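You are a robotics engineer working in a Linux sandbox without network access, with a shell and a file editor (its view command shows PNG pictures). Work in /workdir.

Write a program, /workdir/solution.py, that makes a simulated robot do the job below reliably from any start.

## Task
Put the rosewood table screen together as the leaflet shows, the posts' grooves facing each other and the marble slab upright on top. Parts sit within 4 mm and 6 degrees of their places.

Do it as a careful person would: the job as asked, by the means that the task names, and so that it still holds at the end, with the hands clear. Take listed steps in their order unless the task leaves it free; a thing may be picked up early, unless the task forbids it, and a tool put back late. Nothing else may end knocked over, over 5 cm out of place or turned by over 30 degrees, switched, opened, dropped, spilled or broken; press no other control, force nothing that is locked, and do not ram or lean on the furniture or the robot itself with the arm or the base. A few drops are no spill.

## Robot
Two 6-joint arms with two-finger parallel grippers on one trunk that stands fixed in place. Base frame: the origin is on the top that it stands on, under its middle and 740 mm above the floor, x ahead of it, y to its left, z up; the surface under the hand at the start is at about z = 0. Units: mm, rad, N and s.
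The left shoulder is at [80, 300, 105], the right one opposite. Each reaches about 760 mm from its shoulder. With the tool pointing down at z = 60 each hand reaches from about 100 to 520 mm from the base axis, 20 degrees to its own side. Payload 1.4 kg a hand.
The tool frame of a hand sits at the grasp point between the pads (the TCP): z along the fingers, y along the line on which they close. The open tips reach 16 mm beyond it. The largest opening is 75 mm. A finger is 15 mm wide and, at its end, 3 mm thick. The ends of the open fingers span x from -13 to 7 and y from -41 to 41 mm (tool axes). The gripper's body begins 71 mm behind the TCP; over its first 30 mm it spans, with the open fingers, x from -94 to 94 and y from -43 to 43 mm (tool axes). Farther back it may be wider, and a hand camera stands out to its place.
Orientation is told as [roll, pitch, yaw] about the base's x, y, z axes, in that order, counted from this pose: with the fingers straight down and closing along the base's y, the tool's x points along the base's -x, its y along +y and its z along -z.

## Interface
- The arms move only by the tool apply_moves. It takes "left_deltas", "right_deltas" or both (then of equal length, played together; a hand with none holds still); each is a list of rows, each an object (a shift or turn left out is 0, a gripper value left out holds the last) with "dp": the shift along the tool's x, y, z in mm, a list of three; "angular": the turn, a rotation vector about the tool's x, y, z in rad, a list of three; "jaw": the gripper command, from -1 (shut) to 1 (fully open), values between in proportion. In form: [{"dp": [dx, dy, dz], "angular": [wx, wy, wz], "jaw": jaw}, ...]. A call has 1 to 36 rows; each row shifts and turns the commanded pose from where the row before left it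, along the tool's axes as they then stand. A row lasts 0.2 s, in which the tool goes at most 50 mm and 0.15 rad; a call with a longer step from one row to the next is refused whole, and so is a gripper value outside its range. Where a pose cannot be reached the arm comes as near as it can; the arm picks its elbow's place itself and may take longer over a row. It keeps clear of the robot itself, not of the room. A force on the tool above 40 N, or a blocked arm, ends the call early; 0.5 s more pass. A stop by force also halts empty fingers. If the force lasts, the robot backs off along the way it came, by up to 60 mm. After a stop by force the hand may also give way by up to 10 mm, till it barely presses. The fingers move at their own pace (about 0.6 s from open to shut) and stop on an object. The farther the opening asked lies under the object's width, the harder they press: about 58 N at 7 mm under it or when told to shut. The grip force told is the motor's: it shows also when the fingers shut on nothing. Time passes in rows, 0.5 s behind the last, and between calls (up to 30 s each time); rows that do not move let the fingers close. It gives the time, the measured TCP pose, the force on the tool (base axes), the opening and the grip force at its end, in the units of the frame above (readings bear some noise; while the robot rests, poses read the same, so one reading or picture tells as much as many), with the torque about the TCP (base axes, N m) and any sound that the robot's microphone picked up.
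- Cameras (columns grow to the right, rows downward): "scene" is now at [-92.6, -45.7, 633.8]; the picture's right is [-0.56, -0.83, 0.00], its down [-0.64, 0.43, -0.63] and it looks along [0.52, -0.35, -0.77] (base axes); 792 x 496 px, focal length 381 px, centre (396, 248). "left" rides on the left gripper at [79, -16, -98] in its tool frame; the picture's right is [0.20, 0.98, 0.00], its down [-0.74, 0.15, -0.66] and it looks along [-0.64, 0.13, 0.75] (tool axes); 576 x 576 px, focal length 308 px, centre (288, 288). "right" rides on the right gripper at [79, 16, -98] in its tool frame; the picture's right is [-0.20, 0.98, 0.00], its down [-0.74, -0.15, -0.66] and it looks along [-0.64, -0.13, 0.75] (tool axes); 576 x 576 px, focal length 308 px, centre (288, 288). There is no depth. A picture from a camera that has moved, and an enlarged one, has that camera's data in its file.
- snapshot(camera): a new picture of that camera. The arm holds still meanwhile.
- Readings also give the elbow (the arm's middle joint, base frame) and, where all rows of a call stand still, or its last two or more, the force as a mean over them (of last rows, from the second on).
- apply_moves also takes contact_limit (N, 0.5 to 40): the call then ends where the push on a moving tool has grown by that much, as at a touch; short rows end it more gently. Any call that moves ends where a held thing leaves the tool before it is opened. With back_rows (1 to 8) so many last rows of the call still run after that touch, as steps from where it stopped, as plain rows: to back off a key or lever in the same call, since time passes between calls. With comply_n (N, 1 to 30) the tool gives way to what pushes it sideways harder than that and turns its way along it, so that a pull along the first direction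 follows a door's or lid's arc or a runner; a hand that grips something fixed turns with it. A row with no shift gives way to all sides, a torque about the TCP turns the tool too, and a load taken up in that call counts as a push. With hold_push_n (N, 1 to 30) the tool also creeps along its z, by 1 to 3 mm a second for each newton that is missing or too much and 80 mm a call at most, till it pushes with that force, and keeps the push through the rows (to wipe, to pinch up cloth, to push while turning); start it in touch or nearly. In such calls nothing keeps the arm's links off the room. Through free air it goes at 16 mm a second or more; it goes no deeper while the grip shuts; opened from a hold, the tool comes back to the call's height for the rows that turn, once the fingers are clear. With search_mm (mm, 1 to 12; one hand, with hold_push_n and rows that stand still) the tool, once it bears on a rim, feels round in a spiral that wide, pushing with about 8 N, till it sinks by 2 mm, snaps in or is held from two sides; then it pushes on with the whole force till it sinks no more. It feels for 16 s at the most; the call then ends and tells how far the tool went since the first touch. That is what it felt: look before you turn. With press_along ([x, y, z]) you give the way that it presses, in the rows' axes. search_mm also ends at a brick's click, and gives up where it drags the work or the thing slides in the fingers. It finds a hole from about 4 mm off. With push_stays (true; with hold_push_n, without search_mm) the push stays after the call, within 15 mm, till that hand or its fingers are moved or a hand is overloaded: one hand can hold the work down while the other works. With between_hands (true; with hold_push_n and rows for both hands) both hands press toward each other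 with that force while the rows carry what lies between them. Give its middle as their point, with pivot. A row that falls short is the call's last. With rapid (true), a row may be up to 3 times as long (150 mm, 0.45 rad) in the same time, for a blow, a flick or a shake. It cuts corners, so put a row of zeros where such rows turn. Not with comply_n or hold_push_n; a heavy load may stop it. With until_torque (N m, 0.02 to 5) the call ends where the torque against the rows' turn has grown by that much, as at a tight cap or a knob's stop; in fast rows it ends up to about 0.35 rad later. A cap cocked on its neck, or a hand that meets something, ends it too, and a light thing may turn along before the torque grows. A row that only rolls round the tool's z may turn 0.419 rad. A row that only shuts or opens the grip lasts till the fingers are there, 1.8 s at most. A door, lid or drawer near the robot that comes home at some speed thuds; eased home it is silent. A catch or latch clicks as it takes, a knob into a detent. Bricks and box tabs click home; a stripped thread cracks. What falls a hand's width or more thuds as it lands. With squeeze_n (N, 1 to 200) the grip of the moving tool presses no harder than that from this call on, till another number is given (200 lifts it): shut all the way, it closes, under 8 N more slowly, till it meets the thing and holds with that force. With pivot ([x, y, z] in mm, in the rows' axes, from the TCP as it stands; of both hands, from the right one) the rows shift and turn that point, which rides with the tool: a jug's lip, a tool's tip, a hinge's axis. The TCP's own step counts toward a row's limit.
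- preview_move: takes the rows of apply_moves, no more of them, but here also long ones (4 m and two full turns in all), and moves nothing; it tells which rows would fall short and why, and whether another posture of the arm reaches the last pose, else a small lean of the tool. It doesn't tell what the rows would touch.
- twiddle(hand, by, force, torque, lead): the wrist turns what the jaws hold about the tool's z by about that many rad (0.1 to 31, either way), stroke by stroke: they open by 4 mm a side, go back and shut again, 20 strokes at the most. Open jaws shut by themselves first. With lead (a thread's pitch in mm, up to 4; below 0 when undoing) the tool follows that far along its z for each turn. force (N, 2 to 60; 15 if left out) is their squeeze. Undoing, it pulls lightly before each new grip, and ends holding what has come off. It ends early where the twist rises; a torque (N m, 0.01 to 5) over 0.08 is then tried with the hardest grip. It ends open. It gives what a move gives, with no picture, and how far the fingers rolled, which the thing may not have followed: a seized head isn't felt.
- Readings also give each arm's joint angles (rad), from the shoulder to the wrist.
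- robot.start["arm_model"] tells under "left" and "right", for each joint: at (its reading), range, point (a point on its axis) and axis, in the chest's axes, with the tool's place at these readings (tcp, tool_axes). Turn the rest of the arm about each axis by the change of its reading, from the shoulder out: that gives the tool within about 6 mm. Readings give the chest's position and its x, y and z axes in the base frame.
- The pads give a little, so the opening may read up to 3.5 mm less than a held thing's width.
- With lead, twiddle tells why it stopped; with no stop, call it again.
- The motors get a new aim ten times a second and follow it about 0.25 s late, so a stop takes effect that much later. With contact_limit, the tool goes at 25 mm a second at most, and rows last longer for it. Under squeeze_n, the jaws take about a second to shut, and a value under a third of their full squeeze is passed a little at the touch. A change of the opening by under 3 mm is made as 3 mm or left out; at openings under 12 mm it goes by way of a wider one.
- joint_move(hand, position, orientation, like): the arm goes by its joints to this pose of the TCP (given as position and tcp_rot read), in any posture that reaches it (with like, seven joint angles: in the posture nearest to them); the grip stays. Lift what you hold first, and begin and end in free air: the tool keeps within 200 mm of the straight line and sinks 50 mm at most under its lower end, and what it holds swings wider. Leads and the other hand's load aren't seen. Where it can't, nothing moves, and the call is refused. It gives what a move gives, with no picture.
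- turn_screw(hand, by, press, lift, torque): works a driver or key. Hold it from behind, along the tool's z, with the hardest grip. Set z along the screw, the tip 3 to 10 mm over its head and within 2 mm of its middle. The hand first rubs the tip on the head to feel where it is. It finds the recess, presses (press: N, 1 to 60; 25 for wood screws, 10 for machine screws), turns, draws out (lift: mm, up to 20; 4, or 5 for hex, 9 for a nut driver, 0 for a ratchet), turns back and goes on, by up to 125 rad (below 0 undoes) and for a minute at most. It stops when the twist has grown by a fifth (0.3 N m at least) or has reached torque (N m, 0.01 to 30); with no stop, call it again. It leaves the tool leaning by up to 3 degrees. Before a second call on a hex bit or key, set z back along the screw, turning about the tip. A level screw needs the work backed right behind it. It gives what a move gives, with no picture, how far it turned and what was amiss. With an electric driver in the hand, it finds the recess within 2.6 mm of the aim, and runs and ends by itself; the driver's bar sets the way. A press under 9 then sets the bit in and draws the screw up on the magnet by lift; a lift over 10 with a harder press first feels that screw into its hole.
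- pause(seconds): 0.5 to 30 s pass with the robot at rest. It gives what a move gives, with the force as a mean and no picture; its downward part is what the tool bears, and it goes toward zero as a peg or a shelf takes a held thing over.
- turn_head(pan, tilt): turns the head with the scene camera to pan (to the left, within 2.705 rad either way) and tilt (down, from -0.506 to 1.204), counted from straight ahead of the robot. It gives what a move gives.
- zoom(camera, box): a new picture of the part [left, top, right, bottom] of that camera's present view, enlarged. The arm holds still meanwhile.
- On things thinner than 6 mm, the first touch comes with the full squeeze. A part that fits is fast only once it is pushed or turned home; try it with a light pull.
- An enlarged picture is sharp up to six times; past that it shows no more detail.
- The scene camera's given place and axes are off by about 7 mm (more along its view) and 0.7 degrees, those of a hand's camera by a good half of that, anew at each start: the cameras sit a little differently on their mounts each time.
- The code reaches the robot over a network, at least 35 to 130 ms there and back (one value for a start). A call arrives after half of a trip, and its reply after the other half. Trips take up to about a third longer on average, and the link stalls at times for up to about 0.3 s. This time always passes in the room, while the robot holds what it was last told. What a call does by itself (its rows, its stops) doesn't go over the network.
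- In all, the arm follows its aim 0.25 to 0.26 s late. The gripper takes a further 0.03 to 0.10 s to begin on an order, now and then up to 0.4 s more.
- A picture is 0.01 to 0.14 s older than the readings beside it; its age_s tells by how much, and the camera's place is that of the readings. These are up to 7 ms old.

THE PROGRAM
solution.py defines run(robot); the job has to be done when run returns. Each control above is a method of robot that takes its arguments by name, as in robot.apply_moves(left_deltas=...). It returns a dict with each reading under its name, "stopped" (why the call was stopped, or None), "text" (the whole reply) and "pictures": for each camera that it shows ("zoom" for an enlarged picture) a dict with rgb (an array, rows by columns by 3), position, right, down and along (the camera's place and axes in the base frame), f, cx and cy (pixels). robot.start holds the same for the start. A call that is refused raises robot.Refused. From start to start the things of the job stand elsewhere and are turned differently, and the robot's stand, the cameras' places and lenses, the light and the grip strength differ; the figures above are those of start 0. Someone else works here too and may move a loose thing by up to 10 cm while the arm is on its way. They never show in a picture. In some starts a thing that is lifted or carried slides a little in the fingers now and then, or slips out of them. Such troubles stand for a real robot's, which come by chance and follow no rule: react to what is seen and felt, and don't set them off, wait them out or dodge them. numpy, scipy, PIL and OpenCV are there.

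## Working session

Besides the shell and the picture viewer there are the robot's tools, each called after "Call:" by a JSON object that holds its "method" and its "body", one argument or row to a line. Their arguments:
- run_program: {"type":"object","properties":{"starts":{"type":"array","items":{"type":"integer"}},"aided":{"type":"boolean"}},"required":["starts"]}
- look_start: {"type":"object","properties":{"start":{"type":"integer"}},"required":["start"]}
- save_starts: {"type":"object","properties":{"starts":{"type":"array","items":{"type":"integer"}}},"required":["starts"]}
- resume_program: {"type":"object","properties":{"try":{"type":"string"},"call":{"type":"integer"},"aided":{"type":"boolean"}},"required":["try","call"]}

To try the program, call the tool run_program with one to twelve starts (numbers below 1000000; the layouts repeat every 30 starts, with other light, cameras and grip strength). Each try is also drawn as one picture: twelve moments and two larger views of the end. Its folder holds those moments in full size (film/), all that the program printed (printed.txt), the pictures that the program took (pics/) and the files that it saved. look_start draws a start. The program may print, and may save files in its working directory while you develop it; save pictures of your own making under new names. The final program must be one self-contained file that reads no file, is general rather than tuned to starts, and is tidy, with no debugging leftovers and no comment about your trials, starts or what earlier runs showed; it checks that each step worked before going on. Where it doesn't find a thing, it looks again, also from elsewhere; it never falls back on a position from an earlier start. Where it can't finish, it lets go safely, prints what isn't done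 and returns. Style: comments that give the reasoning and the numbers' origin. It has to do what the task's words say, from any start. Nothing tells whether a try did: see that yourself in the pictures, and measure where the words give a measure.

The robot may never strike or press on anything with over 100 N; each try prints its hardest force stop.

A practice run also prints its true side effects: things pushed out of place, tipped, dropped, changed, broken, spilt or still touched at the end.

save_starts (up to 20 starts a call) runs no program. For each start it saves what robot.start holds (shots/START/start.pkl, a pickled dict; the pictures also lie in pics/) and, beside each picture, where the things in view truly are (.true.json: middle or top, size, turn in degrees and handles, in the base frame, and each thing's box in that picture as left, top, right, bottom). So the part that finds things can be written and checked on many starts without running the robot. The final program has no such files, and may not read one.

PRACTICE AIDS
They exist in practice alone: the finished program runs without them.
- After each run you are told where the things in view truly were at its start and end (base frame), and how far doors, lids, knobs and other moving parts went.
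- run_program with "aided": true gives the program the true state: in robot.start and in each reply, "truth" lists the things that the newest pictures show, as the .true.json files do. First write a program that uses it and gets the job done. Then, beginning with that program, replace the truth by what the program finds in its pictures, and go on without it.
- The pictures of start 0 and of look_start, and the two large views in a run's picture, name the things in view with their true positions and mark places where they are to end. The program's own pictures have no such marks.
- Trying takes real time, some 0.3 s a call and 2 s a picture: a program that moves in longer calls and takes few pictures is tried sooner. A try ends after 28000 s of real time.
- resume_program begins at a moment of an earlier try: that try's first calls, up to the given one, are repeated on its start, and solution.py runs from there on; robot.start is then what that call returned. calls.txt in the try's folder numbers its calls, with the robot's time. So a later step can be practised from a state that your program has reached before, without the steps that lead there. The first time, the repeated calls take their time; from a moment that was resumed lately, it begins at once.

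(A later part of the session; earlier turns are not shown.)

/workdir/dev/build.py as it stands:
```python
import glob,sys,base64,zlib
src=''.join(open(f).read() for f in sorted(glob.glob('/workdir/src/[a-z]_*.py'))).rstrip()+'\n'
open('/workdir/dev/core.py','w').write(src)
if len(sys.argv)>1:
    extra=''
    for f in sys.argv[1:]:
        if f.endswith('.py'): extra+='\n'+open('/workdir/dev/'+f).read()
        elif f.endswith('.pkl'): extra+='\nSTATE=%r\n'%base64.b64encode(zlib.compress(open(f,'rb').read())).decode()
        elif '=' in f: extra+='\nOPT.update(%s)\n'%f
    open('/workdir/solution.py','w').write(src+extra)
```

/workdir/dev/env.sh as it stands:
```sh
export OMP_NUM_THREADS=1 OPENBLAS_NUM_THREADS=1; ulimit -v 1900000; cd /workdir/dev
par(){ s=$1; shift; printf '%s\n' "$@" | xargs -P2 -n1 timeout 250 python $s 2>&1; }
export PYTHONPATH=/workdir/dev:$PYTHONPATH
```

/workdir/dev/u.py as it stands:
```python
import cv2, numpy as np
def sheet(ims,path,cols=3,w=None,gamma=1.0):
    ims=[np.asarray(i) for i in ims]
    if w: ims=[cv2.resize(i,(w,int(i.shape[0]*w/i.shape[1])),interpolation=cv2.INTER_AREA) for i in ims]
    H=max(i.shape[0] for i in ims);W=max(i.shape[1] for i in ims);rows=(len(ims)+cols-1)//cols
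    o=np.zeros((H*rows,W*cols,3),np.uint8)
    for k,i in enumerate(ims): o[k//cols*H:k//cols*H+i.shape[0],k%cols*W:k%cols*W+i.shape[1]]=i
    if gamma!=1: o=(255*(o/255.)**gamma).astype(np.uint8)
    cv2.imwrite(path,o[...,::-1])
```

View /workdir/runs/062_start183/film.png

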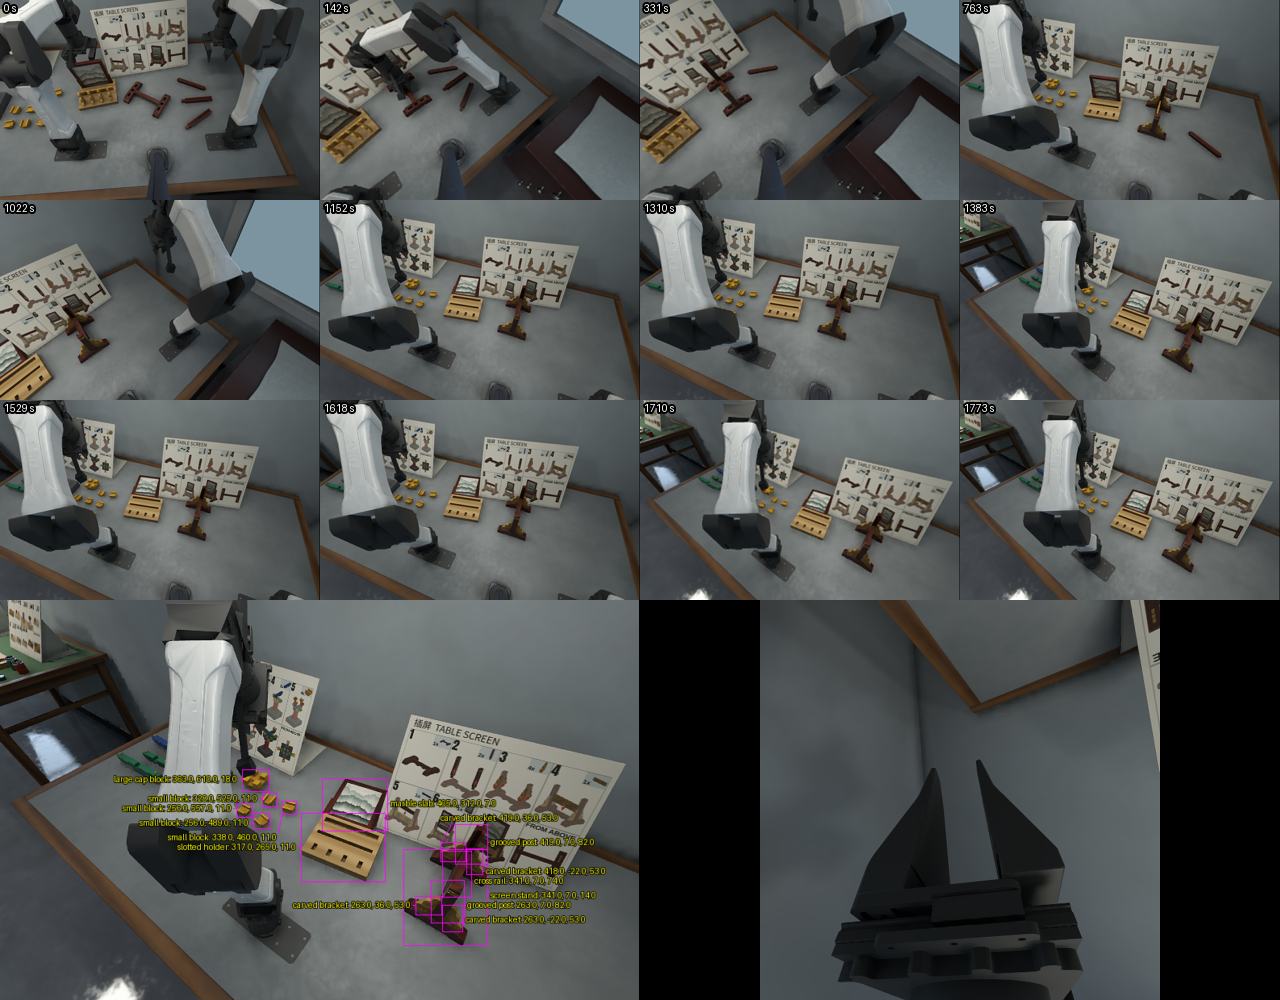

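```bash
cd /workdir; cat src/j_job.py
```

```text
# ---------------------------------------------------------------------------------------------
# The job
# ---------------------------------------------------------------------------------------------

PRACTICE_VIEWS = 6
PUSH = 2.5             # N; enough to overcome the joints' friction and slide down a chamfer
GIVE = 1.5             # mm by which the arm then reads lower, though the part has not moved
# Where a part that has landed on a rim is tried, and how widely it is rubbed there: (x, y, radius).
# A chamfer catches it from 1.5 mm off.  For a bar, x is the way that frees it from a post's top.
PEG_TRIES = ((0, 0, 1.6), (0, 0, 2.4), (0, 0, 3.2), (-3.5, 0, 2.4), (1.5, 3.5, 2.4), (1.5, -3.5, 2.4),
             (-2.5, 4.5, 2.4), (-2.5, -4.5, 2.4), (4.5, 0, 2.4), (-6.5, 0, 2.4))
BAR_TRIES = ((0, 0, 3), (2, 0, 3), (2, 2.5, 3), (2, -2.5, 3), (4.5, 0, 4), (3, 5, 3), (3, -5, 3), (7, 0, 5), (10, 0, 5))
# A bar has under 1 mm of play lengthwise, so it goes in one end first: slanted, and moved aside.
# That leaves 2 mm either way before the shoulder lands on the post or the tenon misses the groove.
SLANT, ASIDE = 3.5 * DEG, 1.1
SPLAYED = 6.0          # mm between the posts' tops; a tenon beside its groove adds 9 or more
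LEAN = spread([0.15, 0.15, 0.05], np.array([0.7, 0.7, 1.2]))    # of a post in its mortise
# Of the 4 mm and 6 degrees that the task allows, the rest is for the error of measuring.
SEATED, TRUE, SQUARE = 3.5, 2.5, 4.5 * DEG    # the slab is set true twice before less will do
MOST_STEPS, MOST_TROUBLES = 45, 12

# A place for a part: its pose in the parent's frame, how far above that it is let go, and the
# ways from there into free air for the laden hand and for the open one.
Spot = namedtuple('Spot', 'parent pose drop laden_way open_way')
# A stretch of the way down: poses of the hand, the leading point in the tool frame, how far that
# point may be left above its goal, and the (shift, sways) to be tried if it is left higher.
# A shift that has helped is kept, until a stage begins `afresh`.
Stage = namedtuple('Stage', 'way point allowed tries afresh', defaults=[False])


class Job:
    def __init__(self, robot):
        self.robot, self.belief = robot, Belief()
        self.arms = {side: Arm(robot, self.belief, side) for side in SIDES}
        self.eyes = Eyes(robot, self.belief, self.arms)
        self.room = self.working = None
        self.practised, self.failed = set(), []
        self.steps = self.stand_moves = self.truings = self.troubles = 0

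    # ----- Getting about

    def space(self, side):
        return self.room.space(side, bodies_of(self.belief.scene()))

    def skin(self, side):
        """The hand as it is now, with what it holds."""
        held = [apply(self.belief.local[name], shape_of(name).skin) for name in self.belief.family(side)[1:]]
        return np.vstack([hand_skin(side, round(self.arms[side].opening())), *held])

    def go(self, side, q):
        for _ in range(3):
            if self.arms[side].travel(self.space(side), q, self.skin(side), (ROOMY, 12.0, 6.0)):
                return
            self.arms[side].rear()
        raise Trouble(f'the {side} arm finds no free way')

    def use(self, side):
        """Only one arm is out at a time."""
        if self.working not in (None, side):
            self.go(self.working, self.room.parked[self.working])
        self.working = side

    def wake(self):
        """Draw both arms in, out of the head camera's way."""
        parked, reach = {}, []
        for side, arm in self.arms.items():
            start = arm.joints()
            parked[side] = np.r_[start[0], PARKED[1:]]
            reach += [apply(pose, body.corners) for q in (start, parked[side])
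                      for body, pose in NOMINAL[side].bodies(q, WIDEST)]
            # Up first: the hand may start right behind the slab.
            arm.swing([start - [0, 0.3, 0, 0, 0, 0], parked[side]])
            self.eyes.mount(side)
        self.room = Room(self.belief, parked, np.vstack(reach))

    def withdraw(self):
        """From wherever the working arm is: set down what it holds, back out and draw it in."""
        if self.working is None:
            return
        side, belief = self.working, self.belief
        arm = self.arms[side]
        for name in belief.family(side)[1:]:
            if arm.opening() > 3.0:
                self.set_down(arm)
            self.eyes.forget(name)
        belief.load[side] = NO_LOAD
        if arm.squeezing:
            arm.set_opening(min(arm.opening() + 12, WIDEST))
        self.back_out(arm)
        self.use(None)

    def set_down(self, arm):
        """Lower the hand until it or its load meets something: straight down, or else by the shoulder."""
        space, skin, drops = self.space(arm.side), self.skin(arm.side), np.arange(0, 400, 2.0)
        plumb = space.arm.joints(shift(z=-drops) @ arm.pose(), planning=False)
        for way in (plumb, arm.joints() + np.outer(drops / 400, [0, 1, 0, 0, 0, 0])):
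            way = way[np.logical_and.accumulate(slack(way) > 0)]
            free = space.clear(apply(space.arm.tool(way), skin), 0.5)
            if not free.all():
                return arm.follow(way[:free.argmin() + 1:2])

    def back_out(self, arm):
        space, skin = self.space(arm.side), self.skin(arm.side)
        for _ in range(4):
            if space.clear(apply(arm.pose(), skin), ROOMY):
                return
            way = space.way_out(arm.pose(), skin)
            if way is not None:
                return arm.line(along(way, arm.pose()), 5.0)
            arm.rear()

    # ----- Finding things

    def take_stock(self):
        """Check what is known and find what is missing: with the head's camera, then with a hand's."""
        self.eyes.review()
        self.eyes.survey()
        if 'stand' in self.belief.parent or 'holder' in self.belief.parent:
            self.room.widen(self.belief.scene())
            self.look_round()
        if lacking := self.eyes.lacking():
            if self.troubles % 2:
                self.eyes.forget_loose_parts()
            raise Trouble(f"not found: {', '.join(lacking)}")
        if 'panel' in self.eyes.on_table():
            self.eyes.ground_panel()
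        self.room.widen(self.belief.scene())
        self.use(None)
        for side, arm in self.arms.items():
            if (q := self.room.farther_out(side)) is not self.room.parked[side]:
                self.room.parked[side] = q
                arm.swing([q])
        if self.top_bar():
            self.inspect()

    def look_round(self):
        """Look into the head camera's blind spots, beginning where a thing was last, or near the others."""
        table = np.mgrid[0:600:30, -630:631:30, 5:6].reshape(3, -1).T.astype(float)
        table = table[inside(self.room.limits, table)]
        known = self.belief.pose('stand' if 'stand' in self.belief.parent else 'holder')[:3, 3]
        worth = 0.1 + self.eyes.hidden(table)
        for looks in range(7):
            if not self.eyes.lacking():
                return
            last = self.eyes.last_seen.get(kind_of(self.eyes.lacking()[0]))
            middle, reach = (known, 200) if last is None or looks > 2 else (last, 70)
            near, options = np.exp(-np.linalg.norm(table - middle, axis=1) / reach), []
            for side in SIDES:
                q = self.free_postures(side)
                options.append((side, q, self.eyes.in_sight(side, q, table) @ (near * worth)))
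            if side := self.peek(options):
                worth[self.eyes.in_sight(side, self.arms[side].joints()[None], table)[0]] *= 0.25

    def free_postures(self, side):
        """Random postures with the hand pointing down and so clear that the arm's errors do not matter."""
        random, space, found = np.random.default_rng(self.troubles), self.space(side), []
        for _ in range(15):
            q = random.uniform(JOINT_LOW + 0.2, JOINT_HIGH - 0.2, (10000, 6))
            tools = NOMINAL[side].tool(q)
            q = q[(tools[:, 2, 2] < -0.4) & (np.abs(tools[:, 2, 3] - 180) < 80)
                  & (np.abs(NOMINAL[side].joints(tools) - q).max(1) < 1e-6)]
            found.append(q[space.fits(q, hand_skin(side, WIDEST)[::9], 45.0)])
        return np.vstack(found)

    def peek(self, options):
        """Look from the best posture that can be got to, of (side, postures, merits); tells the side."""
        for side, postures, merits in sorted(options, key=lambda option: -option[2].max(initial=-np.inf)):
            self.use(side)
            space, skin = self.space(side), hand_skin(side, WIDEST)
            if any(self.arms[side].travel(space, q, skin, (35.0, ROOMY)) for q in postures[np.argsort(-merits)[:20]]):
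                self.eyes.glance(side)
                return side
        return None

    def practise(self, side):
        """Look at the stand or the holder from very different postures, to learn the arm's errors."""
        q = self.free_postures(side)
        marks = np.array([self.belief.pose(name)[:3, 3] + 20 * UP for name in ('stand', 'holder')])
        q = q[self.eyes.in_sight(side, q, marks).any(1)]
        chosen = [WORKING_POSTURE]
        for _ in range(min(PRACTICE_VIEWS, len(q))):
            chosen.append(q[np.min([np.linalg.norm(q - other, axis=1) for other in chosen], 0).argmax()])
        del chosen[0]
        while chosen:
            here = self.arms[side].joints()
            nearest = chosen.pop(np.argmin([np.linalg.norm(here - other) for other in chosen]))
            self.peek([(side, q, -np.linalg.norm(q - nearest, axis=1))])
        self.practised.add(side)

    def must_see(self, side, names, extras=()):
        """Look with the hand's camera; what is not there, nor for the head's camera, is lost."""
        seen = self.eyes.look(side, [*extras, *names])
        for name in names:
            if seen[name] is False or seen[name] is None and self.belief.parent[name] is None:
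                if not self.eyes.look('scene', [name])[name] and seen[name] is False:
                    if self.belief.parent[name] != side:
                        self.eyes.refute(name)
                    raise Trouble(f'the {name} is not where it was')

    # ----- Handling

    def grip(self, move, spot):
        name, side, grasp = move[:3]
        arm, belief = self.arms[side], self.belief
        names = [spot.parent, name] if spot.parent else [name]
        if name == 'panel':
            belief.relabel(name, min(PANEL_TURNS, key=lambda turned: gap(belief.local[name] @ turned, spot.pose)[1]))
        # Of a thin part that lies flat the fingers get only the upper edge, unless they touch the table.
        flat = kind_of(name) in TOPPLING and abs(belief.pose(name)[2, Y]) > 0.7
        on_part, way = inverse(belief.pose(name)) @ shift(z=-TIP_CLEAR * flat) @ move.hand, spot.open_way

        def hand(back=0.0):
            return shift(*back * unit(way[0])) @ belief.pose(name) @ on_part

        arm.set_opening(grasp.opening)
        self.go(side, arm.joints_for(along(way, hand())[-1]))
        self.must_see(side, names)
        arm.line([*along(way, hand())[-2::-1], hand(22.0)], 10.0)
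        self.must_see(side, names)
        arm.settle(hand(RUN_UP), way[0], 1.2)
        arm.line(hand())
        if np.linalg.norm(arm.miss(hand())) > 2.0:
            arm.learn(hand())
            arm.line(hand())
            if np.linalg.norm(arm.miss(hand())) > 6.0:
                raise Trouble(f'the hand does not get to the {name}')
        arm.set_opening(0.0)
        if not holds(arm, grasp):
            if belief.parent[name] is None and arm.opening() < 3.0:
                self.eyes.refute(name)
            raise Trouble(f'the grip on the {name} is {arm.opening():.0f} mm wide')
        belief.hand_over(name, side, grasp.pose)

    def lift(self, move, spot):
        """Take the held part straight up out of the spot, and on into free air."""
        name, side = move[:2]
        arm, belief = self.arms[side], self.belief
        belief.load[side] = WEIGHTS[kind_of(name)], belief.local[name][:3] @ [*shape_of(name).centre, 1]
        entry = entry_of(name, belief.pose(spot.parent) @ spot.pose, spot.parent == 'stand')
        start, way = arm.pose(), belief.pose(name)[:3, Z] if spot.parent == 'holder' else UP    # it may lean there
        lifted = shift(*way * (max(entry[2, 3] - belief.pose(name)[2, 3], 0) + 3)) @ start
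        arm.line([start, lifted])
        if spot.parent == 'stand' and any(self.eyes.has_risen(camera, 'stand') for camera in (side, 'scene')):
            arm.line(start)
            self.let_go(move, spot)
            raise Trouble(f'the {name} sticks in the stand')
        arm.line(along(spot.laden_way, lifted), 8.0)
        self.must_see(side, [name])

    def rub(self, arm, hand, point, hop, sways):
        """Rub a part that has stopped short, with a light push straight down.

        The `sways` are three twists about the point, in the base's axes; the first two go round
        in an ellipse.  Friction would hold the part back, so it gets to a new place by a `hop`.
        """
        here = shift(z=-arm.miss(hand, point)[2]) @ hand
        if hop:
            arm.line([shift(z=6) @ arm.pose(), shift(z=6) @ here, here])
        angles, middle = np.linspace(0, 3 * np.pi, 16), shift(*here[:3] @ [*point, 1])
        ease = np.minimum(1, np.minimum(angles, angles[::-1]) / 1.5)
        motions = (ease * [np.cos(angles), np.sin(angles), np.sin(angles * 5 / 3)]).T @ sways
        arm.line([middle @ twist(motion) @ inverse(middle) @ here for motion in motions], CREEP, PUSH, point)
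        # The soft wrist makes the push, which is weak and askew unless the joints before it keep their place.
        if abs(arm.miss(here, point)[2]) < 2:
            arm.learn(here, 0.7 * (np.arange(6) < 3))

    def lower(self, arm, stages):
        """Creep down through the stages, until the part stops short and no try helps."""
        aside = np.eye(4)
        for way, point, allowed, tries, afresh in stages:
            first = aside = np.eye(4) if afresh else aside
            arm.line(aside @ way)
            tries, least, give = list(tries), -arm.miss(aside @ way[-1], point)[2], 0.0
            while (short := give - arm.miss(aside @ way[-1], point)[2]) > allowed:
                if short < least - 2:    # it has begun to sink
                    least = short
                    arm.line(aside @ way[-1])
                elif tries:
                    step, sways = tries.pop(0)
                    aside, give = shift(*step) @ first, GIVE
                    self.rub(arm, aside @ way[-1], point, step.any(), sways)
                else:
                    return

    def way_down(self, name, spot):
        """The hand's pose over a spot and the stages from there, as things are now believed to be."""
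        belief, depth = self.belief, depth_of(name, spot)
        goal, held = belief.pose(spot.parent) @ spot.pose, belief.local[name]
        hand, (lengthwise, across, _) = goal @ inverse(held), goal[:3, :3].T
< truncated lines 290-296 >
...oal @ turn(Y, 2 * DEG) @ inverse(held)
            return shift(z=HOVER) @ hand, descent(hand, foot, 0.0)
        if spot.parent == 'holder' or name not in BARS:
            tries = [(x * lengthwise + y * across, radius * np.diag([1, 1, 0, 0, 0, 1.3 * DEG])[[0, 1, 5]])
                     for x, y, radius in PEG_TRIES]
            mouth = Stage([shift(z=depth - 5.5) @ hand], foot, 3.0, tries)
            return over, [mouth, *descent(hand, foot, depth - 5.5, tries[:3])]
        # The posts may lean a little, so the bar is lined up with the mouths of their grooves.
        ends = apply(inverse(spot.pose), self.post_tops())[:, :2]
        span = ends[0] - ends[1]
        mouths = goal @ shift(*ends.mean(0), depth) @ turn(Z, np.arctan(span[1] / span[0]))
        near = np.sign(inverse(held)[0, 0])    # the end on the camera's side goes first
        aside, rise = near * (ASIDE + max(GROOVE_X - abs(span[0]) / 2, 0)), TENON_X * SLANT
        # The farther the end hangs below the hand, the less well it is known; missing the groove is the lesser harm.
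        wide = aside + near * 0.7 * DEG * inverse(held)[2, 3]
        over, first, home, second = (mouths @ shift(x, 0, z) @ turn(Y, near * SLANT) @ inverse(held) for x, z in (
            (-wide, rise + HOVER), (-wide, rise - 5), (aside, rise - 5), (aside, -rise - 5)))
        stages = [Stage(way, held[:3] @ [end * TENON_X, 0, 0, 1], 2.8,
                        [(y * across - x * end * lengthwise, np.outer([0, radius, 0], [*across, *none]))
                         for x, y, radius in BAR_TRIES]) for way, end in (([first], near), ([home, second], -near))]
        # In the grooves it can only bind, like a drawer; then it is rocked.
        rocks = [(none, size * np.array([[*across, *none], [*none, *across * DEG], [*none, *lengthwise * DEG / 2]]))
                 for size in (2.0, 3.0, 4.0)]
        # An end that has missed its groove just pushes the post aside; swept across, it snaps in.
        sweep = np.linspace(0, 2 * np.pi, 13)
        stages.append(Stage(mouths @ shift(0, 3.5 * np.sin(sweep), -9 - 1.5 * sweep) @ inverse(held), foot, 5.0, rocks))
        down = descent(shift(z=spot.drop) @ hand, foot, depth - 18 - spot.drop, rocks)
        return over, [*stages, down[0]._replace(afresh=True), *down[1:]]

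    def posts(self):
        return [name for name in self.belief.family('stand') if kind_of(name) == 'post']

    def top_bar(self):
        """The bar that was put in last, in a list; an empty list if there is none."""
        return [name for name in BARS if self.belief.parent.get(name) == 'stand'][-1:]

    def post_tops(self):
        """The floors of the grooves at their mouths, in the stand's frame."""
        return np.array([self.belief.local[post][:3] @ [POST_X - GROOVE_X, 0, POST_LENGTH, 1] for post in self.posts()])

    def splayed(self):
        return np.abs(self.post_tops()[:, X]).sum() > 2 * GROOVE_X + SPLAYED

    def unsettle(self, bars=()):
        """Whatever has touched the posts may have tipped or righted them, and shifted the bars."""
        for seat, name in self.progress()[0].items():
            if name in self.posts():
                self.belief.put(name, 'stand', SEATS[seat], LEAN)
            elif name in bars:
                pose = min(SEATS[seat] @ BOTH_WAYS, key=lambda pose: gap(pose, self.belief.local[name])[1])
                self.belief.put(name, 'stand', pose, self.eyes.freedoms(name)[0])

    def broadside(self, side):
        """Free postures from which a hand's camera sees the frame from its broad side, and their merits."""
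        half, aside, down, roll = np.mgrid[0:181:180, -70:71:10, 20:61:10, 0:360:15].reshape(4, -1) * DEG
        far = np.array([[230], [280], [330]])
        # The frame is to fill the upper half of the picture, over the fingers.
        cameras = (self.belief.pose('stand') @ shift(z=95) @ turn(Z, half + aside) @ turn(X, -90 * DEG - down)
                   @ turn(Z, roll) @ shift(z=-far) @ turn(X, -18 * DEG))
        space = self.space(side)
        q = space.arm.joints(cameras @ inverse(self.eyes.mounts[side])).reshape(-1, 6)
        good = space.fits(q, hand_skin(side, WIDEST)[::9], 35.0) & (slack(q) > 0.1)
        return side, q[good], (np.cos(aside) * np.cos(down) - np.abs(far - 290) / 1000).ravel()[good]

    def overhead(self, side, point):
        """Free postures from which a hand's camera sees a point; best steeply and from 200 mm."""
        q = self.free_postures(side)
        q = q[self.eyes.in_sight(side, q, point[None])[:, 0]]
        rays = (self.belief.linkage(side).tool(q) @ self.eyes.mounts[side])[:, :3, 3] - point
        return side, q, unit(rays)[:, Z] - np.abs(np.linalg.norm(rays, axis=1) - 200) / 300

    def prove_groove(self, name):
        """Find which way a standing post faces; with a hand's camera too, if the head's leaves doubt."""
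        self.use(None)
        scores = self.eyes.notches('scene', name)
        if np.diff(np.sort(scores))[-1] < 0.3:
            top = self.belief.pose(name)[:3, 3] + POST_LENGTH * UP
            if side := self.peek([self.overhead(side, top) for side in sorted(self.practised)]):
                scores += self.eyes.notches(side, name)
        self.belief.relabel(name, turn(Z, (scores + [0.1, 0, 0, 0]).argmax() * 90 * DEG))
        self.eyes.unproven.remove(name)

    def inspect(self):
        """Measure the posts and the top bar with a hand's camera too: the head may see them only end on."""
        names = [*self.posts(), *self.top_bar()]
        self.unsettle(names)
        if side := self.peek(map(self.broadside, sorted(self.practised))):
            self.eyes.look(side, names)
        self.use(None)
        self.eyes.look('scene', ['stand', *names])

    def put(self, move, spot):
        """Carry the held part to a spot and let it down; tells whether it went home."""
        name, side = move[:2]
        arm, belief = self.arms[side], self.belief
        names = [name, spot.parent] if spot.parent else [name]
        posts = self.posts() if spot.parent == 'stand' and kind_of(name) in BARS else []
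        if posts:
            self.unsettle()
            self.eyes.look('scene', [*posts, 'stand'])

        def entry():
            pose = entry_of(name, belief.pose(spot.parent) @ spot.pose, spot.parent == 'stand')
            return pose @ inverse(belief.local[name])

        def line_up():
            over, stages = self.way_down(name, spot)
            arm.settle(over, UP, 1.0 if spot.parent else 2.0, stages[0].point)

        self.go(side, arm.joints_for(along(spot.laden_way, entry())[-1]))
        self.must_see(side, names, posts)
        arm.line([*along(spot.laden_way, entry())[-2::-1], shift(z=6) @ entry()], 8.0)
        if spot.parent or kind_of(name) in TOPPLING:
            self.must_see(side, names, posts)
            line_up()
            # The hand's camera judges distance along its view poorly; the head's looks across it.
            self.eyes.look('scene', names)
        self.must_see(side, names, posts)
        line_up()
        self.lower(arm, self.way_down(name, spot)[1])
        # Once it is well in, it is let go even if it binds: it sinks by itself, or can be pressed later.
        height = (belief.pose(name) - belief.pose(spot.parent) @ spot.pose)[2, 3]
        return height < max(depth_of(name, spot) - (14.0 if posts else 7.5), 4.0)

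    def let_go(self, move, spot):
        name, side, grasp = move[:3]
        arm, belief = self.arms[side], self.belief
        belief.load[side], end = NO_LOAD, arm.pose()
        arm.line(end)    # takes the push off
        belief.put(name, spot.parent, spot.pose, spread(0.2, 0.2))
        belief.loosen(name, 0.1 * self.eyes.freedoms(name)[0])
        arm.set_opening(grasp.opening)
        arm.line(shift(*20 * unit(spot.open_way[0])) @ end)
        arm.line(along(spot.open_way, end), 8.0)
        self.must_see(side, [spot.parent, name] if spot.parent else [name])

    def is_in(self, name, spot):
        """Whether a held part is so far down in a spot that it can only be drawn straight out."""
        if spot.parent not in self.belief.parent:
            return False
        *aside, height = (self.belief.pose(name) - self.belief.pose(spot.parent) @ spot.pose)[:3, 3]
        return np.hypot(*aside) < 12 and height < depth_of(name, spot)

    def carry(self, move, source, target):
        """Take the held part to the target; if it will not go in, back to where it came from."""
        arm, at = self.arms[move.side], source
        for spot in (target, target, source):
            try:
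                if at:
                    self.lift(move, at)
                else:
                    self.back_out(arm)
                at = None
                if spot.parent in (None, *self.belief.parent):
                    at = spot
                    if self.put(move, spot):
                        break
                    print(f'The {move.name} does not go home.')
            except Trouble as trouble:
                if not holds(arm, move.grasp):
                    raise
                print(f'Trouble: {trouble}.')
                at = at if at and self.is_in(move.name, at) else None
        else:
            raise Trouble(f'the {move.name} can be put nowhere')
        self.let_go(move, spot)
        if spot is source:
            raise Trouble(f'the {move.name} had to be put back')

    def true_up(self, move, target):
        """Slide the slab over its seat, which takes rail and posts along, and press it down."""
        self.truings += 1
        stages = self.way_down('slab', target)[1]
        self.arms[move.side].line(stages[-1].way)
        self.lower(self.arms[move.side], [stages[-1]._replace(tries=stages[2].tries)])
        self.let_go(move, target)

    def drag(self, move, target):
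        """Slide the stand with its parts to the target."""
        arm, belief = self.arms[move.side], self.belief
        start = belief.pose('stand')
        way = np.concatenate([start[None], straight(start, target.pose, 20, 0.1)]) @ inverse(belief.local['stand'])
        try:
            arm.line(np.concatenate([shift(z=1) @ way, way[-1:]]), 6.0)
        finally:
            pose = belief.pose('stand')
            pose = shift(*pose[:2, 3]) @ turn(Z, np.arctan2(pose[1, 0], pose[0, 0]))
            belief.put('stand', None, pose, on_table('stand', pose, 4, 3))
        self.let_go(move, target._replace(pose=pose))

    # ----- The whole

    def progress(self):
        """Which part stands in which seat, and which of these seats are done."""
        standing, filled, parts = {}, set(), self.belief.family('stand')[1:]
        for name in parts:
            pose, kind = self.belief.local[name], kind_of(name)
            seat = min((seat for seat in SEATS if kind_of(seat) == kind), key=lambda seat: gap(SEATS[seat], pose)[0])
            standing[seat] = name
            middle, near = shift(*shape_of(name).centre), TRUE if kind == 'slab' and self.truings < 2 else SEATED
            home = any(np.less(gap(SEATS[seat] @ symmetry @ middle, pose @ middle), (near, SQUARE)).all()
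                       for symmetry in SYMMETRIES[kind])
            # A panel or rail that stands a little high is pressed down by the next bar.
            if name in self.top_bar():
                home = (home or name != 'slab' and pose[2, 3] < SEATS[seat][2, 3] + 12) and not self.splayed()
            elif kind != 'bracket' and self.top_bar():
                home = True    # the top bar cannot be home without them being so
            if home:
                filled.add(seat)
        return standing, filled

    def undone(self):
        return [seat for seat in SEATS if seat not in self.progress()[1]]

    def step(self):
        """Plan the next move from what is believed now and make it; tells the seat that it was for."""
        for name in sorted(self.eyes.unproven.intersection(self.posts())):
            self.prove_groove(name)
        belief, (standing, filled) = self.belief, self.progress()
        self.steps += 1
        move = Planner(self.room, belief.scene(), standing, filled, self.failed).next_move(self.stand_moves < 4)
        if move is None:
            self.eyes.forget_loose_parts()
            raise Trouble('no way is found to go on')
        self.use(move.side)
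        if move.side not in self.practised:
            return self.practise(move.side)
        origin, parent = belief.parent[move.name], 'stand' if move.seat else None
        source = Spot(origin, inverse(belief.pose(origin)) @ move.hand @ inverse(move.grasp.pose), 0, *move.ways[1::-1])
        target = Spot(parent, inverse(belief.pose(parent)) @ move.goal, move.drop, *move.ways[2:])
        self.stand_moves += move.name == 'stand'
        # A grasp that has led to trouble costs more the next time, and so do those like it.
        self.failed.append((move.name, move.side, move.grasp))
        self.grip(move, source)
        if move.name == 'stand' and standing:
            self.drag(move, target)
        elif move.name == 'slab' and origin == 'stand' and not self.splayed():
            self.true_up(move, target)
        else:
            self.carry(move, source, target)
        self.failed.pop()
        return move.seat

    def work(self):
        """Step by step; after each bar and after any trouble, draw back and see how things stand."""
        while self.troubles < MOST_TROUBLES:
            try:
                self.withdraw()
                self.take_stock()
                if not self.undone() or self.steps >= MOST_STEPS:
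                    return
                while self.undone() and not self.eyes.lacking() and self.steps < MOST_STEPS:
                    if self.step() in BARS:
                        break
            except (Trouble, self.robot.Refused) as trouble:
                self.troubles += 1
                print(f'Trouble: {trouble}.')


def along(way, pose):
    """The pose moved to each corner of a way."""
    return shift(*way.T) @ pose


def depth_of(name, spot):
    """How far a part goes into a spot."""
    return {None: 0.0, 'holder': SLOT_DEPTH, 'stand': TRAVEL.get(kind_of(name))}[spot.parent]


def descent(hand, point, height, tries=()):
    """Stages from this height down to a pose of the hand, and a little beyond.

    The arm is so soft that an aim even a whole stage below a touch presses with under 10 N.
    """
    heights = np.linspace(height, -2.5, int(max(height + 2.5, 0) / 15) + 2)[1:]
    return [Stage([shift(z=z) @ hand], point, 5.0, tries) for z in heights]


def holds(arm, grasp):
    """The pads give by up to 3.5 mm."""
    return -3.5 < arm.opening() - grasp.width < 2.0


def run(robot):
    job = Job(robot)
    try:
        job.wake()
        job.work()
        job.withdraw()
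    except Trouble as trouble:
        print(f'Trouble: {trouble}.')
    print(f"Not done: {', '.join(job.undone())}." if job.undone() else 'The screen is put together.')
```

```bash
cd /workdir/runs/062_start183; ls | head; wc -l calls.txt; ls pics | wc -l; awk 'NR>=560 && NR<=820' calls.txt | cut -c1-150 | head -280
```

```text
calls.txt
film
film.png
pics
printed.txt
solution.py
1155 calls.txt
924
560 896.9 s apply_moves
561 899.2 s apply_moves
562 901.4 s apply_moves
563 901.5 s zoom
564 901.9 s zoom
565 902.2 s zoom
566 905.0 s apply_moves
567 907.4 s apply_moves
568 908.9 s apply_moves
569 910.5 s apply_moves
570 914.5 s apply_moves
571 918.3 s apply_moves
572 924.3 s apply_moves
573 930.5 s apply_moves
574 938.4 s apply_moves
575 940.6 s apply_moves
576 940.6 s zoom
577 940.8 s zoom
578 942.2 s apply_moves
579 942.3 s zoom
580 942.6 s zoom
581 944.0 s apply_moves
582 944.8 s joint_move
583 944.8 s zoom
584 945.1 s zoom
585 946.6 s apply_moves
586 946.7 s zoom
587 947.0 s zoom
588 949.6 s apply_moves
589 952.0 s apply_moves
590 954.1 s apply_moves
591 954.2 s zoom
592 954.7 s snapshot
593 955.0 s zoom
594 957.6 s apply_moves
595 959.8 s apply_moves
596 962.0 s apply_moves
597 964.2 s apply_moves
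598 965.8 s apply_moves
599 967.5 s apply_moves
600 971.5 s apply_moves
601 975.4 s apply_moves
602 981.4 s apply_moves
603 987.6 s apply_moves
604 995.4 s apply_moves
605 996.5 s apply_moves
606 999.3 s apply_moves
607 999.4 s zoom
608 999.5 s zoom
609 1000.8 s apply_moves
610 1000.9 s zoom
611 1002.2 s apply_moves
612 1006.2 s apply_moves
613 1007.0 s joint_move
614 1007.1 s snapshot
615 1007.3 s zoom
616 1009.4 s apply_moves
617 1010.4 s apply_moves
618 1017.0 s apply_moves
619 1017.7 s joint_move
620 1017.8 s zoom
621 1018.0 s zoom
622 1019.9 s turn_head
623 1020.0 s snapshot
624 1021.8 s turn_head
625 1021.9 s snapshot
626 1023.8 s turn_head
627 1023.9 s snapshot
628 1024.0 s zoom
629 1024.2 s zoom
630 1029.5 s apply_moves
631 1030.3 s joint_move
632 1030.3 s snapshot
633 1030.9 s zoom
634 1031.2 s zoom
635 1035.5 s apply_moves
636 1036.2 s joint_move
637 1036.3 s snapshot
638 1037.0 s zoom
639 1037.2 s zoom
640 1042.9 s apply_moves
641 1043.6 s joint_move
642 1043.7 s snapshot
643 1044.0 s zoom
644 1044.2 s zoom
645 1049.3 s apply_moves
646 1050.1 s joint_move
647 1054.8 s apply_moves
648 1055.5 s joint_move
649 1055.6 s snapshot
650 1056.3 s zoom
651 1056.5 s zoom
652 1062.3 s apply_moves
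653 1063.0 s joint_move
654 1068.0 s apply_moves
655 1068.8 s joint_move
656 1068.9 s snapshot
657 1069.4 s zoom
658 1069.5 s zoom
659 1075.3 s apply_moves
660 1076.0 s joint_move
661 1078.8 s apply_moves
662 1079.6 s joint_move
663 1079.7 s snapshot
664 1080.3 s zoom
665 1080.6 s zoom
666 1084.2 s apply_moves
667 1085.0 s joint_move
668 1089.4 s apply_moves
669 1090.1 s joint_move
670 1090.2 s snapshot
671 1090.8 s zoom
672 1090.8 s zoom
673 1095.3 s apply_moves
674 1096.1 s joint_move
675 1096.1 s zoom
676 1096.4 s zoom
677 1098.4 s turn_head
678 1098.5 s snapshot
679 1100.3 s turn_head
680 1100.4 s snapshot
681 1102.3 s turn_head
682 1102.4 s snapshot
683 1102.5 s zoom
684 1102.8 s zoom
685 1110.4 s apply_moves
686 1111.1 s joint_move
687 1111.2 s snapshot
688 1111.9 s zoom
689 1112.2 s snapshot
690 1119.9 s apply_moves
691 1121.0 s apply_moves
692 1121.8 s joint_move
693 1121.9 s snapshot
694 1122.2 s zoom
695 1122.4 s zoom
696 1124.6 s apply_moves
697 1125.3 s joint_move
698 1125.4 s snapshot
699 1125.7 s zoom
700 1125.9 s zoom
701 1129.3 s apply_moves
702 1130.1 s joint_move
703 1130.1 s snapshot
704 1130.9 s zoom
705 1131.0 s snapshot
706 1133.5 s apply_moves
707 1134.3 s joint_move
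708 1134.4 s snapshot
709 1135.0 s zoom
710 1135.1 s zoom
711 1137.3 s apply_moves
712 1138.1 s joint_move
713 1138.2 s snapshot
714 1138.8 s zoom
715 1139.0 s zoom
716 1143.4 s apply_moves
717 1144.2 s joint_move
718 1144.2 s snapshot
719 1145.0 s zoom
720 1145.2 s snapshot
721 1149.3 s apply_moves
722 1150.1 s joint_move
723 1150.1 s zoom
724 1150.4 s zoom
725 1152.4 s turn_head
726 1152.4 s snapshot
727 1154.2 s turn_head
728 1154.3 s snapshot
729 1156.2 s turn_head
730 1156.3 s snapshot
731 1156.4 s zoom
732 1156.6 s zoom
733 1160.4 s apply_moves
734 1161.1 s joint_move
735 1161.2 s snapshot
736 1161.7 s zoom
737 1161.9 s zoom
738 1169.2 s apply_moves
739 1170.0 s joint_move
740 1170.1 s snapshot
741 1170.7 s zoom
742 1170.9 s snapshot
743 1174.1 s apply_moves
744 1174.9 s joint_move
745 1174.9 s snapshot
746 1175.5 s zoom
747 1175.8 s zoom
748 1184.1 s apply_moves
749 1185.4 s apply_moves
750 1186.2 s joint_move
751 1186.3 s snapshot
752 1187.0 s zoom
753 1187.2 s snapshot
754 1192.7 s apply_moves
755 1193.4 s joint_move
756 1198.2 s apply_moves
757 1199.0 s joint_move
758 1199.1 s snapshot
759 1199.7 s zoom
760 1199.8 s zoom
761 1207.0 s apply_moves
762 1207.8 s joint_move
763 1207.8 s snapshot
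764 1208.6 s zoom
765 1208.8 s zoom
766 1213.5 s apply_moves
767 1214.3 s joint_move
768 1218.7 s apply_moves
769 1219.5 s joint_move
770 1219.5 s snapshot
771 1220.1 s zoom
772 1220.2 s zoom
773 1224.6 s apply_moves
774 1225.4 s joint_move
775 1225.5 s zoom
776 1225.8 s zoom
777 1227.8 s turn_head
778 1227.9 s snapshot
779 1229.7 s turn_head
780 1229.7 s snapshot
781 1231.7 s turn_head
782 1231.7 s snapshot
783 1231.8 s zoom
784 1232.1 s zoom
785 1239.7 s apply_moves
786 1240.5 s joint_move
787 1240.5 s snapshot
788 1241.2 s zoom
789 1241.5 s snapshot
790 1246.4 s apply_moves
791 1247.2 s joint_move
792 1247.2 s snapshot
793 1247.9 s zoom
794 1248.1 s zoom
795 1252.5 s apply_moves
796 1253.2 s joint_move
797 1259.5 s apply_moves
798 1260.3 s joint_move
799 1260.3 s snapshot
800 1261.0 s zoom
801 1261.2 s zoom
802 1268.2 s apply_moves
803 1268.9 s joint_move
804 1273.5 s apply_moves
805 1274.3 s joint_move
806 1274.4 s snapshot
807 1275.1 s zoom
808 1275.2 s zoom
809 1280.8 s apply_moves
810 1281.7 s joint_move
811 1286.7 s apply_moves
812 1287.4 s joint_move
813 1287.5 s snapshot
814 1288.3 s zoom
815 1288.6 s zoom
816 1291.4 s apply_moves
817 1292.2 s joint_move
818 1292.2 s snapshot
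819 1292.8 s zoom
820 1293.0 s zoom
```

```bash
cd /workdir; sed -n 285,300p src/j_job.py; cat dev/dbg.py | head -220
```

```text
    def way_down(self, name, spot):
        """The hand's pose over a spot and the stages from there, as things are now believed to be."""
        belief, depth = self.belief, depth_of(name, spot)
        goal, held = belief.pose(spot.parent) @ spot.pose, belief.local[name]
        hand, (lengthwise, across, _) = goal @ inverse(held), goal[:3, :3].T
        foot = apply(inverse(hand), np.r_[goal[:2, 3], apply(goal, shape_of(name).corners)[:, 2].min()][None])[0]
        over, none = shift(z=depth + HOVER) @ hand, np.zeros(3)
        if spot.parent is None:
            if kind_of(name) == 'bracket':
                # Its weight is near the straight edge.  Let go with a lean of 6 degrees that way it
                # falls, but so it does on the rebound from a lean of 1 degree the other way.
                hand = goal @ turn(Y, 2 * DEG) @ inverse(held)
            return shift(z=HOVER) @ hand, descent(hand, foot, 0.0)
        if spot.parent == 'holder' or name not in BARS:
            tries = [(x * lengthwise + y * across, radius * np.diag([1, 1, 0, 0, 0, 1.3 * DEG])[[0, 1, 5]])
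                     for x, y, radius in PEG_TRIES]

# ======================= development appendix =======================
import pickle as _pk, time as _tm, traceback as _tb, base64 as _b64, zlib as _zl, sys as _sys
np.set_printoptions(precision=1, suppress=True, linewidth=220)
_LOG = open('log.txt', 'w'); _S = dict(calls=0, n=0, t0=_tm.time(), truth=None, t=0, pics=0)
OPT = dict(overlay=True, maxsteps=99)
def L(*a): print(f"[{_S['calls']}]", *a, file=_LOG, flush=True)
_print = print
def P(*a): _print(*a, flush=True); L('##', *a)
def print(*a, **k): _print(*a, **k) if k else P(f"c{_S['calls']}", *a)
def tw(T): return untwist(T) * [1, 1, 1, 1 / DEG, 1 / DEG, 1 / DEG]
class _Robot:
    def __init__(s, r): s.r = r; s.start = r.start; s.Refused = r.Refused
    def __getattr__(s, n):
        f = getattr(s.r, n)
        def g(**k):
            _S['calls'] += 1; r = f(**k); _S['t'] = r.get('t', _S['t'])
            if n in ('zoom', 'snapshot'): _S['pics'] += 1
            if r.get('truth'): _S['truth'] = r['truth']
            if 'short by' in r.get('text', ''): P('SHORT', _S['calls'], [l[:200] for l in r['text'].split('\n') if 'short by' in l][:1])
            if r.get('stopped'): L('## STOP', n, r['stopped'])
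            _S['last'] = r if 'right_ft_force' in r else _S.get('last')
            for key in r:
                if 'sound' in key and r[key]: P('SOUND', r[key])
            return r
        return g
def _overlay(view, members, pose, others, text, size=400):
    edges, _ = visible_edges(view, members, pose, others)
    px = view.project(apply(pose, edges.points)); im = (255 * (view.rgb / 255) ** 0.7).astype(np.uint8)
    if len(px): lo = px.min(0) - 25; hi = px.max(0) + 25; c = (lo + hi) / 2; h = max(hi - lo) / 2
    else: c = view.size / 2; h = max(view.size) / 2
    s = size / (2 * h); M = np.array([[s, 0, size / 2 - s * c[0]], [0, s, size / 2 - s * c[1]]])
    im = cv2.warpAffine(im, M, (size, size), flags=cv2.INTER_CUBIC)
    for p, w in zip(px, edges.weights):
        q = M @ [*p, 1]; cv2.circle(im, (int(round(q[0])), int(round(q[1]))), 0, (0, 255, 0) if w == 1 else (0, 255, 255), 1)
    cv2.putText(im, text, (3, 12), 0, 0.42, (255, 255, 0), 1)
    return im
_OV = []
def _wrap(cls, name):
    def deco(f):
        o = getattr(cls, name); setattr(cls, name, lambda s, *a, **k: f(o, s, *a, **k))
    return deco
@_wrap(Eyes, 'fit')
def _(o, s, view, name, *a, **k):
    f = o(s, view, name, *a, **k); _S.setdefault('fits', []).append((name, f, s.belief.relative(view.camera, name)[0], s.model(view, name))); return f
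def _report(view, res, taken=None):
    fits = _S.pop('fits', []); good = [x for x in fits if x[1]]
    if not good: return
    name, f, exp, (mem, oth) = max(good, key=lambda x: x[1].support if res == 'id' or str(res).startswith('risen') else 2 * (x[1] is taken) + (x is fits[0]))
    txt = f"{len(_OV)} c{_S['calls']} {view.camera[0]} {name} {res}{'-MOVED' if taken else ''} " + '/'.join(f'{x[1].support:.2f}' for x in good) + f' sh{f.shown:.2f}'
    L('  fit', txt, 'f', round(view.focal), tw(inverse(exp) @ f.pose))
    _OV.append(cv2.imencode('.jpg', _overlay(view, mem, f.pose, oth, txt)[..., ::-1], [1, 90])[1])
@_wrap(Eyes, 'recognise')
def _(o, s, view, name, *a, **k):
    _S.pop('fits', None); _S['taken'] = None; r = o(s, view, name, *a, **k); _report(view, r, _S['taken']); return r
_outdoes = outdoes
def outdoes(view, a, b):
    r = _outdoes(view, a, b)
    if r: _S['taken'] = a
    return r
_slide_of = slide_of
def slide_of(*a):
    r = _slide_of(*a)
    if r: L('## slab slid', r)
    return r
@_wrap(Job, 'progress')
def _(o, s):
    r = o(s)
    if s.belief.parent.get('slab') == 'stand' and _S.get('prog') != _S['calls']:
        _S['prog'] = _S['calls']; L('## offsets', *[f"{n}{(s.belief.local[n] @ [*shape_of(n).centre, 1] - SEATS[k] @ [*shape_of(n).centre, 1])[:3]}" for k, n in r[0].items() if kind_of(n) in ('post', 'slab')])
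    return r
@_wrap(Eyes, 'credit')
def _(o, s, view, name, fit):
    r = o(s, view, name, fit); L(f'    credit {name} support {fit.support:.2f} match {_S["match"]:.2f} size {fit.edges.weights.sum():.0f} -> {r:.0f}'); return r
_colour_match = colour_match
def colour_match(*a):
    _S['match'] = _colour_match(*a); return _S['match']
@_wrap(Eyes, 'view')
def _(o, s, *a, **k):
    _S['view'] = o(s, *a, **k); return _S['view']
@_wrap(Eyes, 'identify')
def _(o, s, *a, **k):
    _S.pop('fits', None); r = o(s, *a, **k); _report(_S['view'], 'id'); return r
_OBS = []
@_wrap(Belief, 'observe')
def _(o, s, observer, name, measured, information):
    if observer: _OBS.append(dict(call=_S['calls'], observer=observer, name=name, measured=measured, information=information, parent=s.parent[name], local=s.local[name], cam=s.local[observer],
                     head=s.local.get('head'), joints=dict(s.joints), lag=dict(s.lag), load=dict(s.load)))
    return o(s, observer, name, measured, information)
@_wrap(Arm, 'learn')
def _(o, s, goal, *a):
    L('    learn miss', s.miss(goal), 'lead', s.lead * 1000); return o(s, goal, *a)
@_wrap(Job, 'rub')
def _(o, s, arm, hand, point, hop, radius):
    m = arm.miss(hand, point); r = o(s, arm, hand, point, hop, radius); L('## rub', np.abs(radius).max().round(1), m, '->', arm.miss(hand, point)); _S['seq'][-1] += '*'; return r
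@_wrap(Arm, 'line')
def _(o, s, goals, *a, **k):
    r = o(s, goals, *a, **k); g = np.reshape(goals, (-1, 4, 4))[-1]
    L('   line to', g[:3, 3], 'miss', s.miss(g), 'F', np.array(_S['last'][s.side + '_ft_force']), 'w', round(s.opening(), 1)); return r
@_wrap(Arm, 'settle')
def _(o, s, goal, back, tol, point=(0, 0, 0)):
    r = o(s, goal, back, tol, point); L('   settled', s.miss(goal, point), 'rot', tw(inverse(s.pose()) @ goal)[3:], 'F', np.array(_S['last'][s.side + '_ft_force'])); return r
@_wrap(Arm, 'swing')
def _(o, s, q):
    r = o(s, q); q = q[-1]; L('   swing', s.side, q.round(2).tolist(), 'err mrad', (q - s.joints()) * 1000); return r
@_wrap(Arm, 'set_opening')
def _(o, s, w):
    r = o(s, w); L('   jaw', w, '->', s.opening()); return r
def _desc(m):
    h = m.goal @ m.grasp.pose
    return f"{m.name}:{m.side[0]} -> {m.seat or (m.goal[:2, 3].round().tolist(), round(np.degrees(np.arctan2(m.goal[1, 0], m.goal[0, 0]))))} tilt {np.degrees(np.arccos(min(1,-h[2, 2]))):.0f} drop {m.drop}"
@_wrap(Planner, 'next_move')
def _(o, s, *a, **k):
    t = _tm.time(); m = o(s, *a, **k)
    L(f"## c{_S['calls']} {_tm.time() - _S['t0']:.0f}s plan({_tm.time() - t:.0f}s)", m and _desc(m)); m and L('ways', m.ways); _S.setdefault('seq', []).append(m and m.name[0] + m.name[-1] + m.side[0] + ('' if m.seat else '>')); return m
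@_wrap(Job, 'take_stock')
def _(o, s):
    if s.troubles > OPT.get('maxtroubles', 4): raise SystemError('max troubles')
    L('## take stock'); return o(s)
@_wrap(Job, 'way_down')
def _(o, s, name, spot):
    r = o(s, name, spot)
    if spot.parent == 'stand' and kind_of(name) in BARS: L('   tops', *[(s.belief.local[p] @ [4, 0, 125, 1])[:2] for p in s.posts()])
    return r
@_wrap(Eyes, 'notches')
def _(o, s, cam, name):
    _S.pop('fits', None); r = o(s, cam, name); _report(_S['view'], 'id'); P('notches', cam, name, r.round(2).tolist()); return r
@_wrap(Eyes, 'has_risen')
def _(o, s, cam, name):
    _S.pop('fits', None); r = o(s, cam, name); _report(_S['view'], f'risen{r}'); return r
@_wrap(Job, 'step')
def _(o, s):
    _S['n'] += 1
    if _S['n'] > OPT['maxsteps'] or s.troubles > OPT.get('maxtroubles', 4): raise SystemError('max steps')
    _save(s, f"state_{_S['calls']}.pkl")
    for n, T in s.belief.scene().items(): L('  at', n, (T @ [*shape_of(n).centre, 1])[:3], 'rel', tw(s.belief.local[n]))
    return o(s)
class _Pk(_pk.Pickler):
    def persistent_id(s, o):
        if isinstance(o, _Robot): return 'robot'
        if isinstance(o, np.ndarray) and o.ndim == 3 and o.size > 300000: return 'img'
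        if isinstance(o, type) and o.__name__ in globals() and globals()[o.__name__] is o and o.__module__ == Job.__module__: return 'cls' + o.__name__
def _dump(o):
    if isinstance(o, _Robot): return ('@robot',)
    if isinstance(o, Belief) and _S.get('inb'): return ('@belief',)
    if type(o).__name__ in ('Job', 'Belief', 'Arm', 'Eyes', 'View', 'Room'):
        return ('@obj', type(o).__name__, {k: [] if k == 'failed' else _dump(v) for k, v in vars(o).items() if k not in ('rgb', 'channels', 'robot', 'belief', 'arms', 'nominal')})
    if isinstance(o, dict): return {k: _dump(v) if k != 'failed' else [] for k, v in o.items()}
    return o
def _load(o):
    if isinstance(o, tuple) and o and isinstance(o[0], str) and o[0] == '@obj':
        x = object.__new__(globals()[o[1]]); x.__dict__.update({k: _load(v) for k, v in o[2].items()}); return x
    if isinstance(o, dict): return {k: _load(v) for k, v in o.items()}
    return o
def _save(job, path):
    try: _pk.dump(dict(job=_dump(job), belief=_dump(job.belief), arms=_dump(job.arms), calls=_S['calls']), open(path, 'wb'))
    except Exception as e: P('save failed', repr(e))
def _restore(d, robot, job=None):
    d = _load(d); j = d['job']
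    if job is not None: job.__dict__.update(vars(j)); j = job
    j.belief = d['belief']; j.arms = d['arms']; _S['calls'] = d['calls']
    for x in (j.eyes, *j.arms.values()): x.robot = robot; x.belief = j.belief
    j.eyes.__dict__.setdefault('mirages', np.zeros((0, 3))); j.eyes.__dict__.setdefault('unproven', set(OPT.get('unproven', ()))); j.eyes.arms = j.arms; j.robot = robot; j.room.belief = j.belief
    for k, a in j.arms.items():
        a.nominal = NOMINAL[k]
        if not hasattr(a, 'goal'): a.goal = a.nominal.joints(a.aim); a.heading = np.zeros(6); a.lead = np.zeros(6)
        if np.isscalar(j.belief.load[k]): j.belief.load[k] = NO_LOAD
    return j
STATE = None
_run = run
def run(robot):
    R = _Robot(robot)
    globals().update({k: v for k, v in OPT.items() if k.isupper()})
    if STATE:
        d = _pk.loads(_zl.decompress(_b64.b64decode(STATE)))
        Job.__init__ = lambda s, r: _restore(d, r, s) and None
        Job.wake = lambda s: None
        if not OPT.get('stock'):
            _w, _t = Job.withdraw, Job.take_stock
            def _once(s): Job.withdraw, Job.take_stock = _w, _t
            Job.withdraw = lambda s: None; Job.take_stock = _once
    try: _run(R)
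    except Exception as e: P('EXC', repr(e)); L(_tb.format_exc()); isinstance(e, (Trouble, SystemError)) or print(''.join(_tb.format_tb(e.__traceback__)[-2:])[-400:])
    _pk.dump(_OV, open('ov.pkl', 'wb')); _pk.dump(_OBS, open('obs.pkl', 'wb'))
    P(*_S.get('seq', [])); P(f"end calls {_S['calls']} pics {_S['pics']} real {_tm.time() - _S['t0']:.0f}s sim {_S['t']:.0f}s")
```

```bash
cd /workdir/dev; . ./env.sh; cp ../solution.py solution_clean_062.py; python build.py dbg.py maxtroubles=2; cat lg; cat so.py
```

```text
#!/bin/bash
# lg RUN_START FROM TO [extra grep -v]
f=$(ls -d /workdir/runs/0*$1/log.txt | head -1)
grep -v -E "swing|\]   at |ways|learn miss${4:+|$4}" $f | awk -F'[][]' -v a=$2 -v b=$3 '$2+0>=a && $2+0<=b' | cut -c1-160 | sed -E 's/ +/ /g; s/\[ /[/g'
import pickle,sys,glob,cv2
from u import sheet
d=glob.glob(f"/workdir/runs/0*{sys.argv[1]}")[0];O=pickle.load(open(d+'/ov.pkl','rb'));idx=[]
for a in sys.argv[2:]:
    idx+=list(range(len(O)))[slice(*[int(x) if x else None for x in a.split(':')])] if ':' in a else [int(a)]
sheet([cv2.imdecode(O[i],1)[...,::-1] for i in idx],'/tmp/a.png',cols=4 if len(idx)>6 else 3)
```

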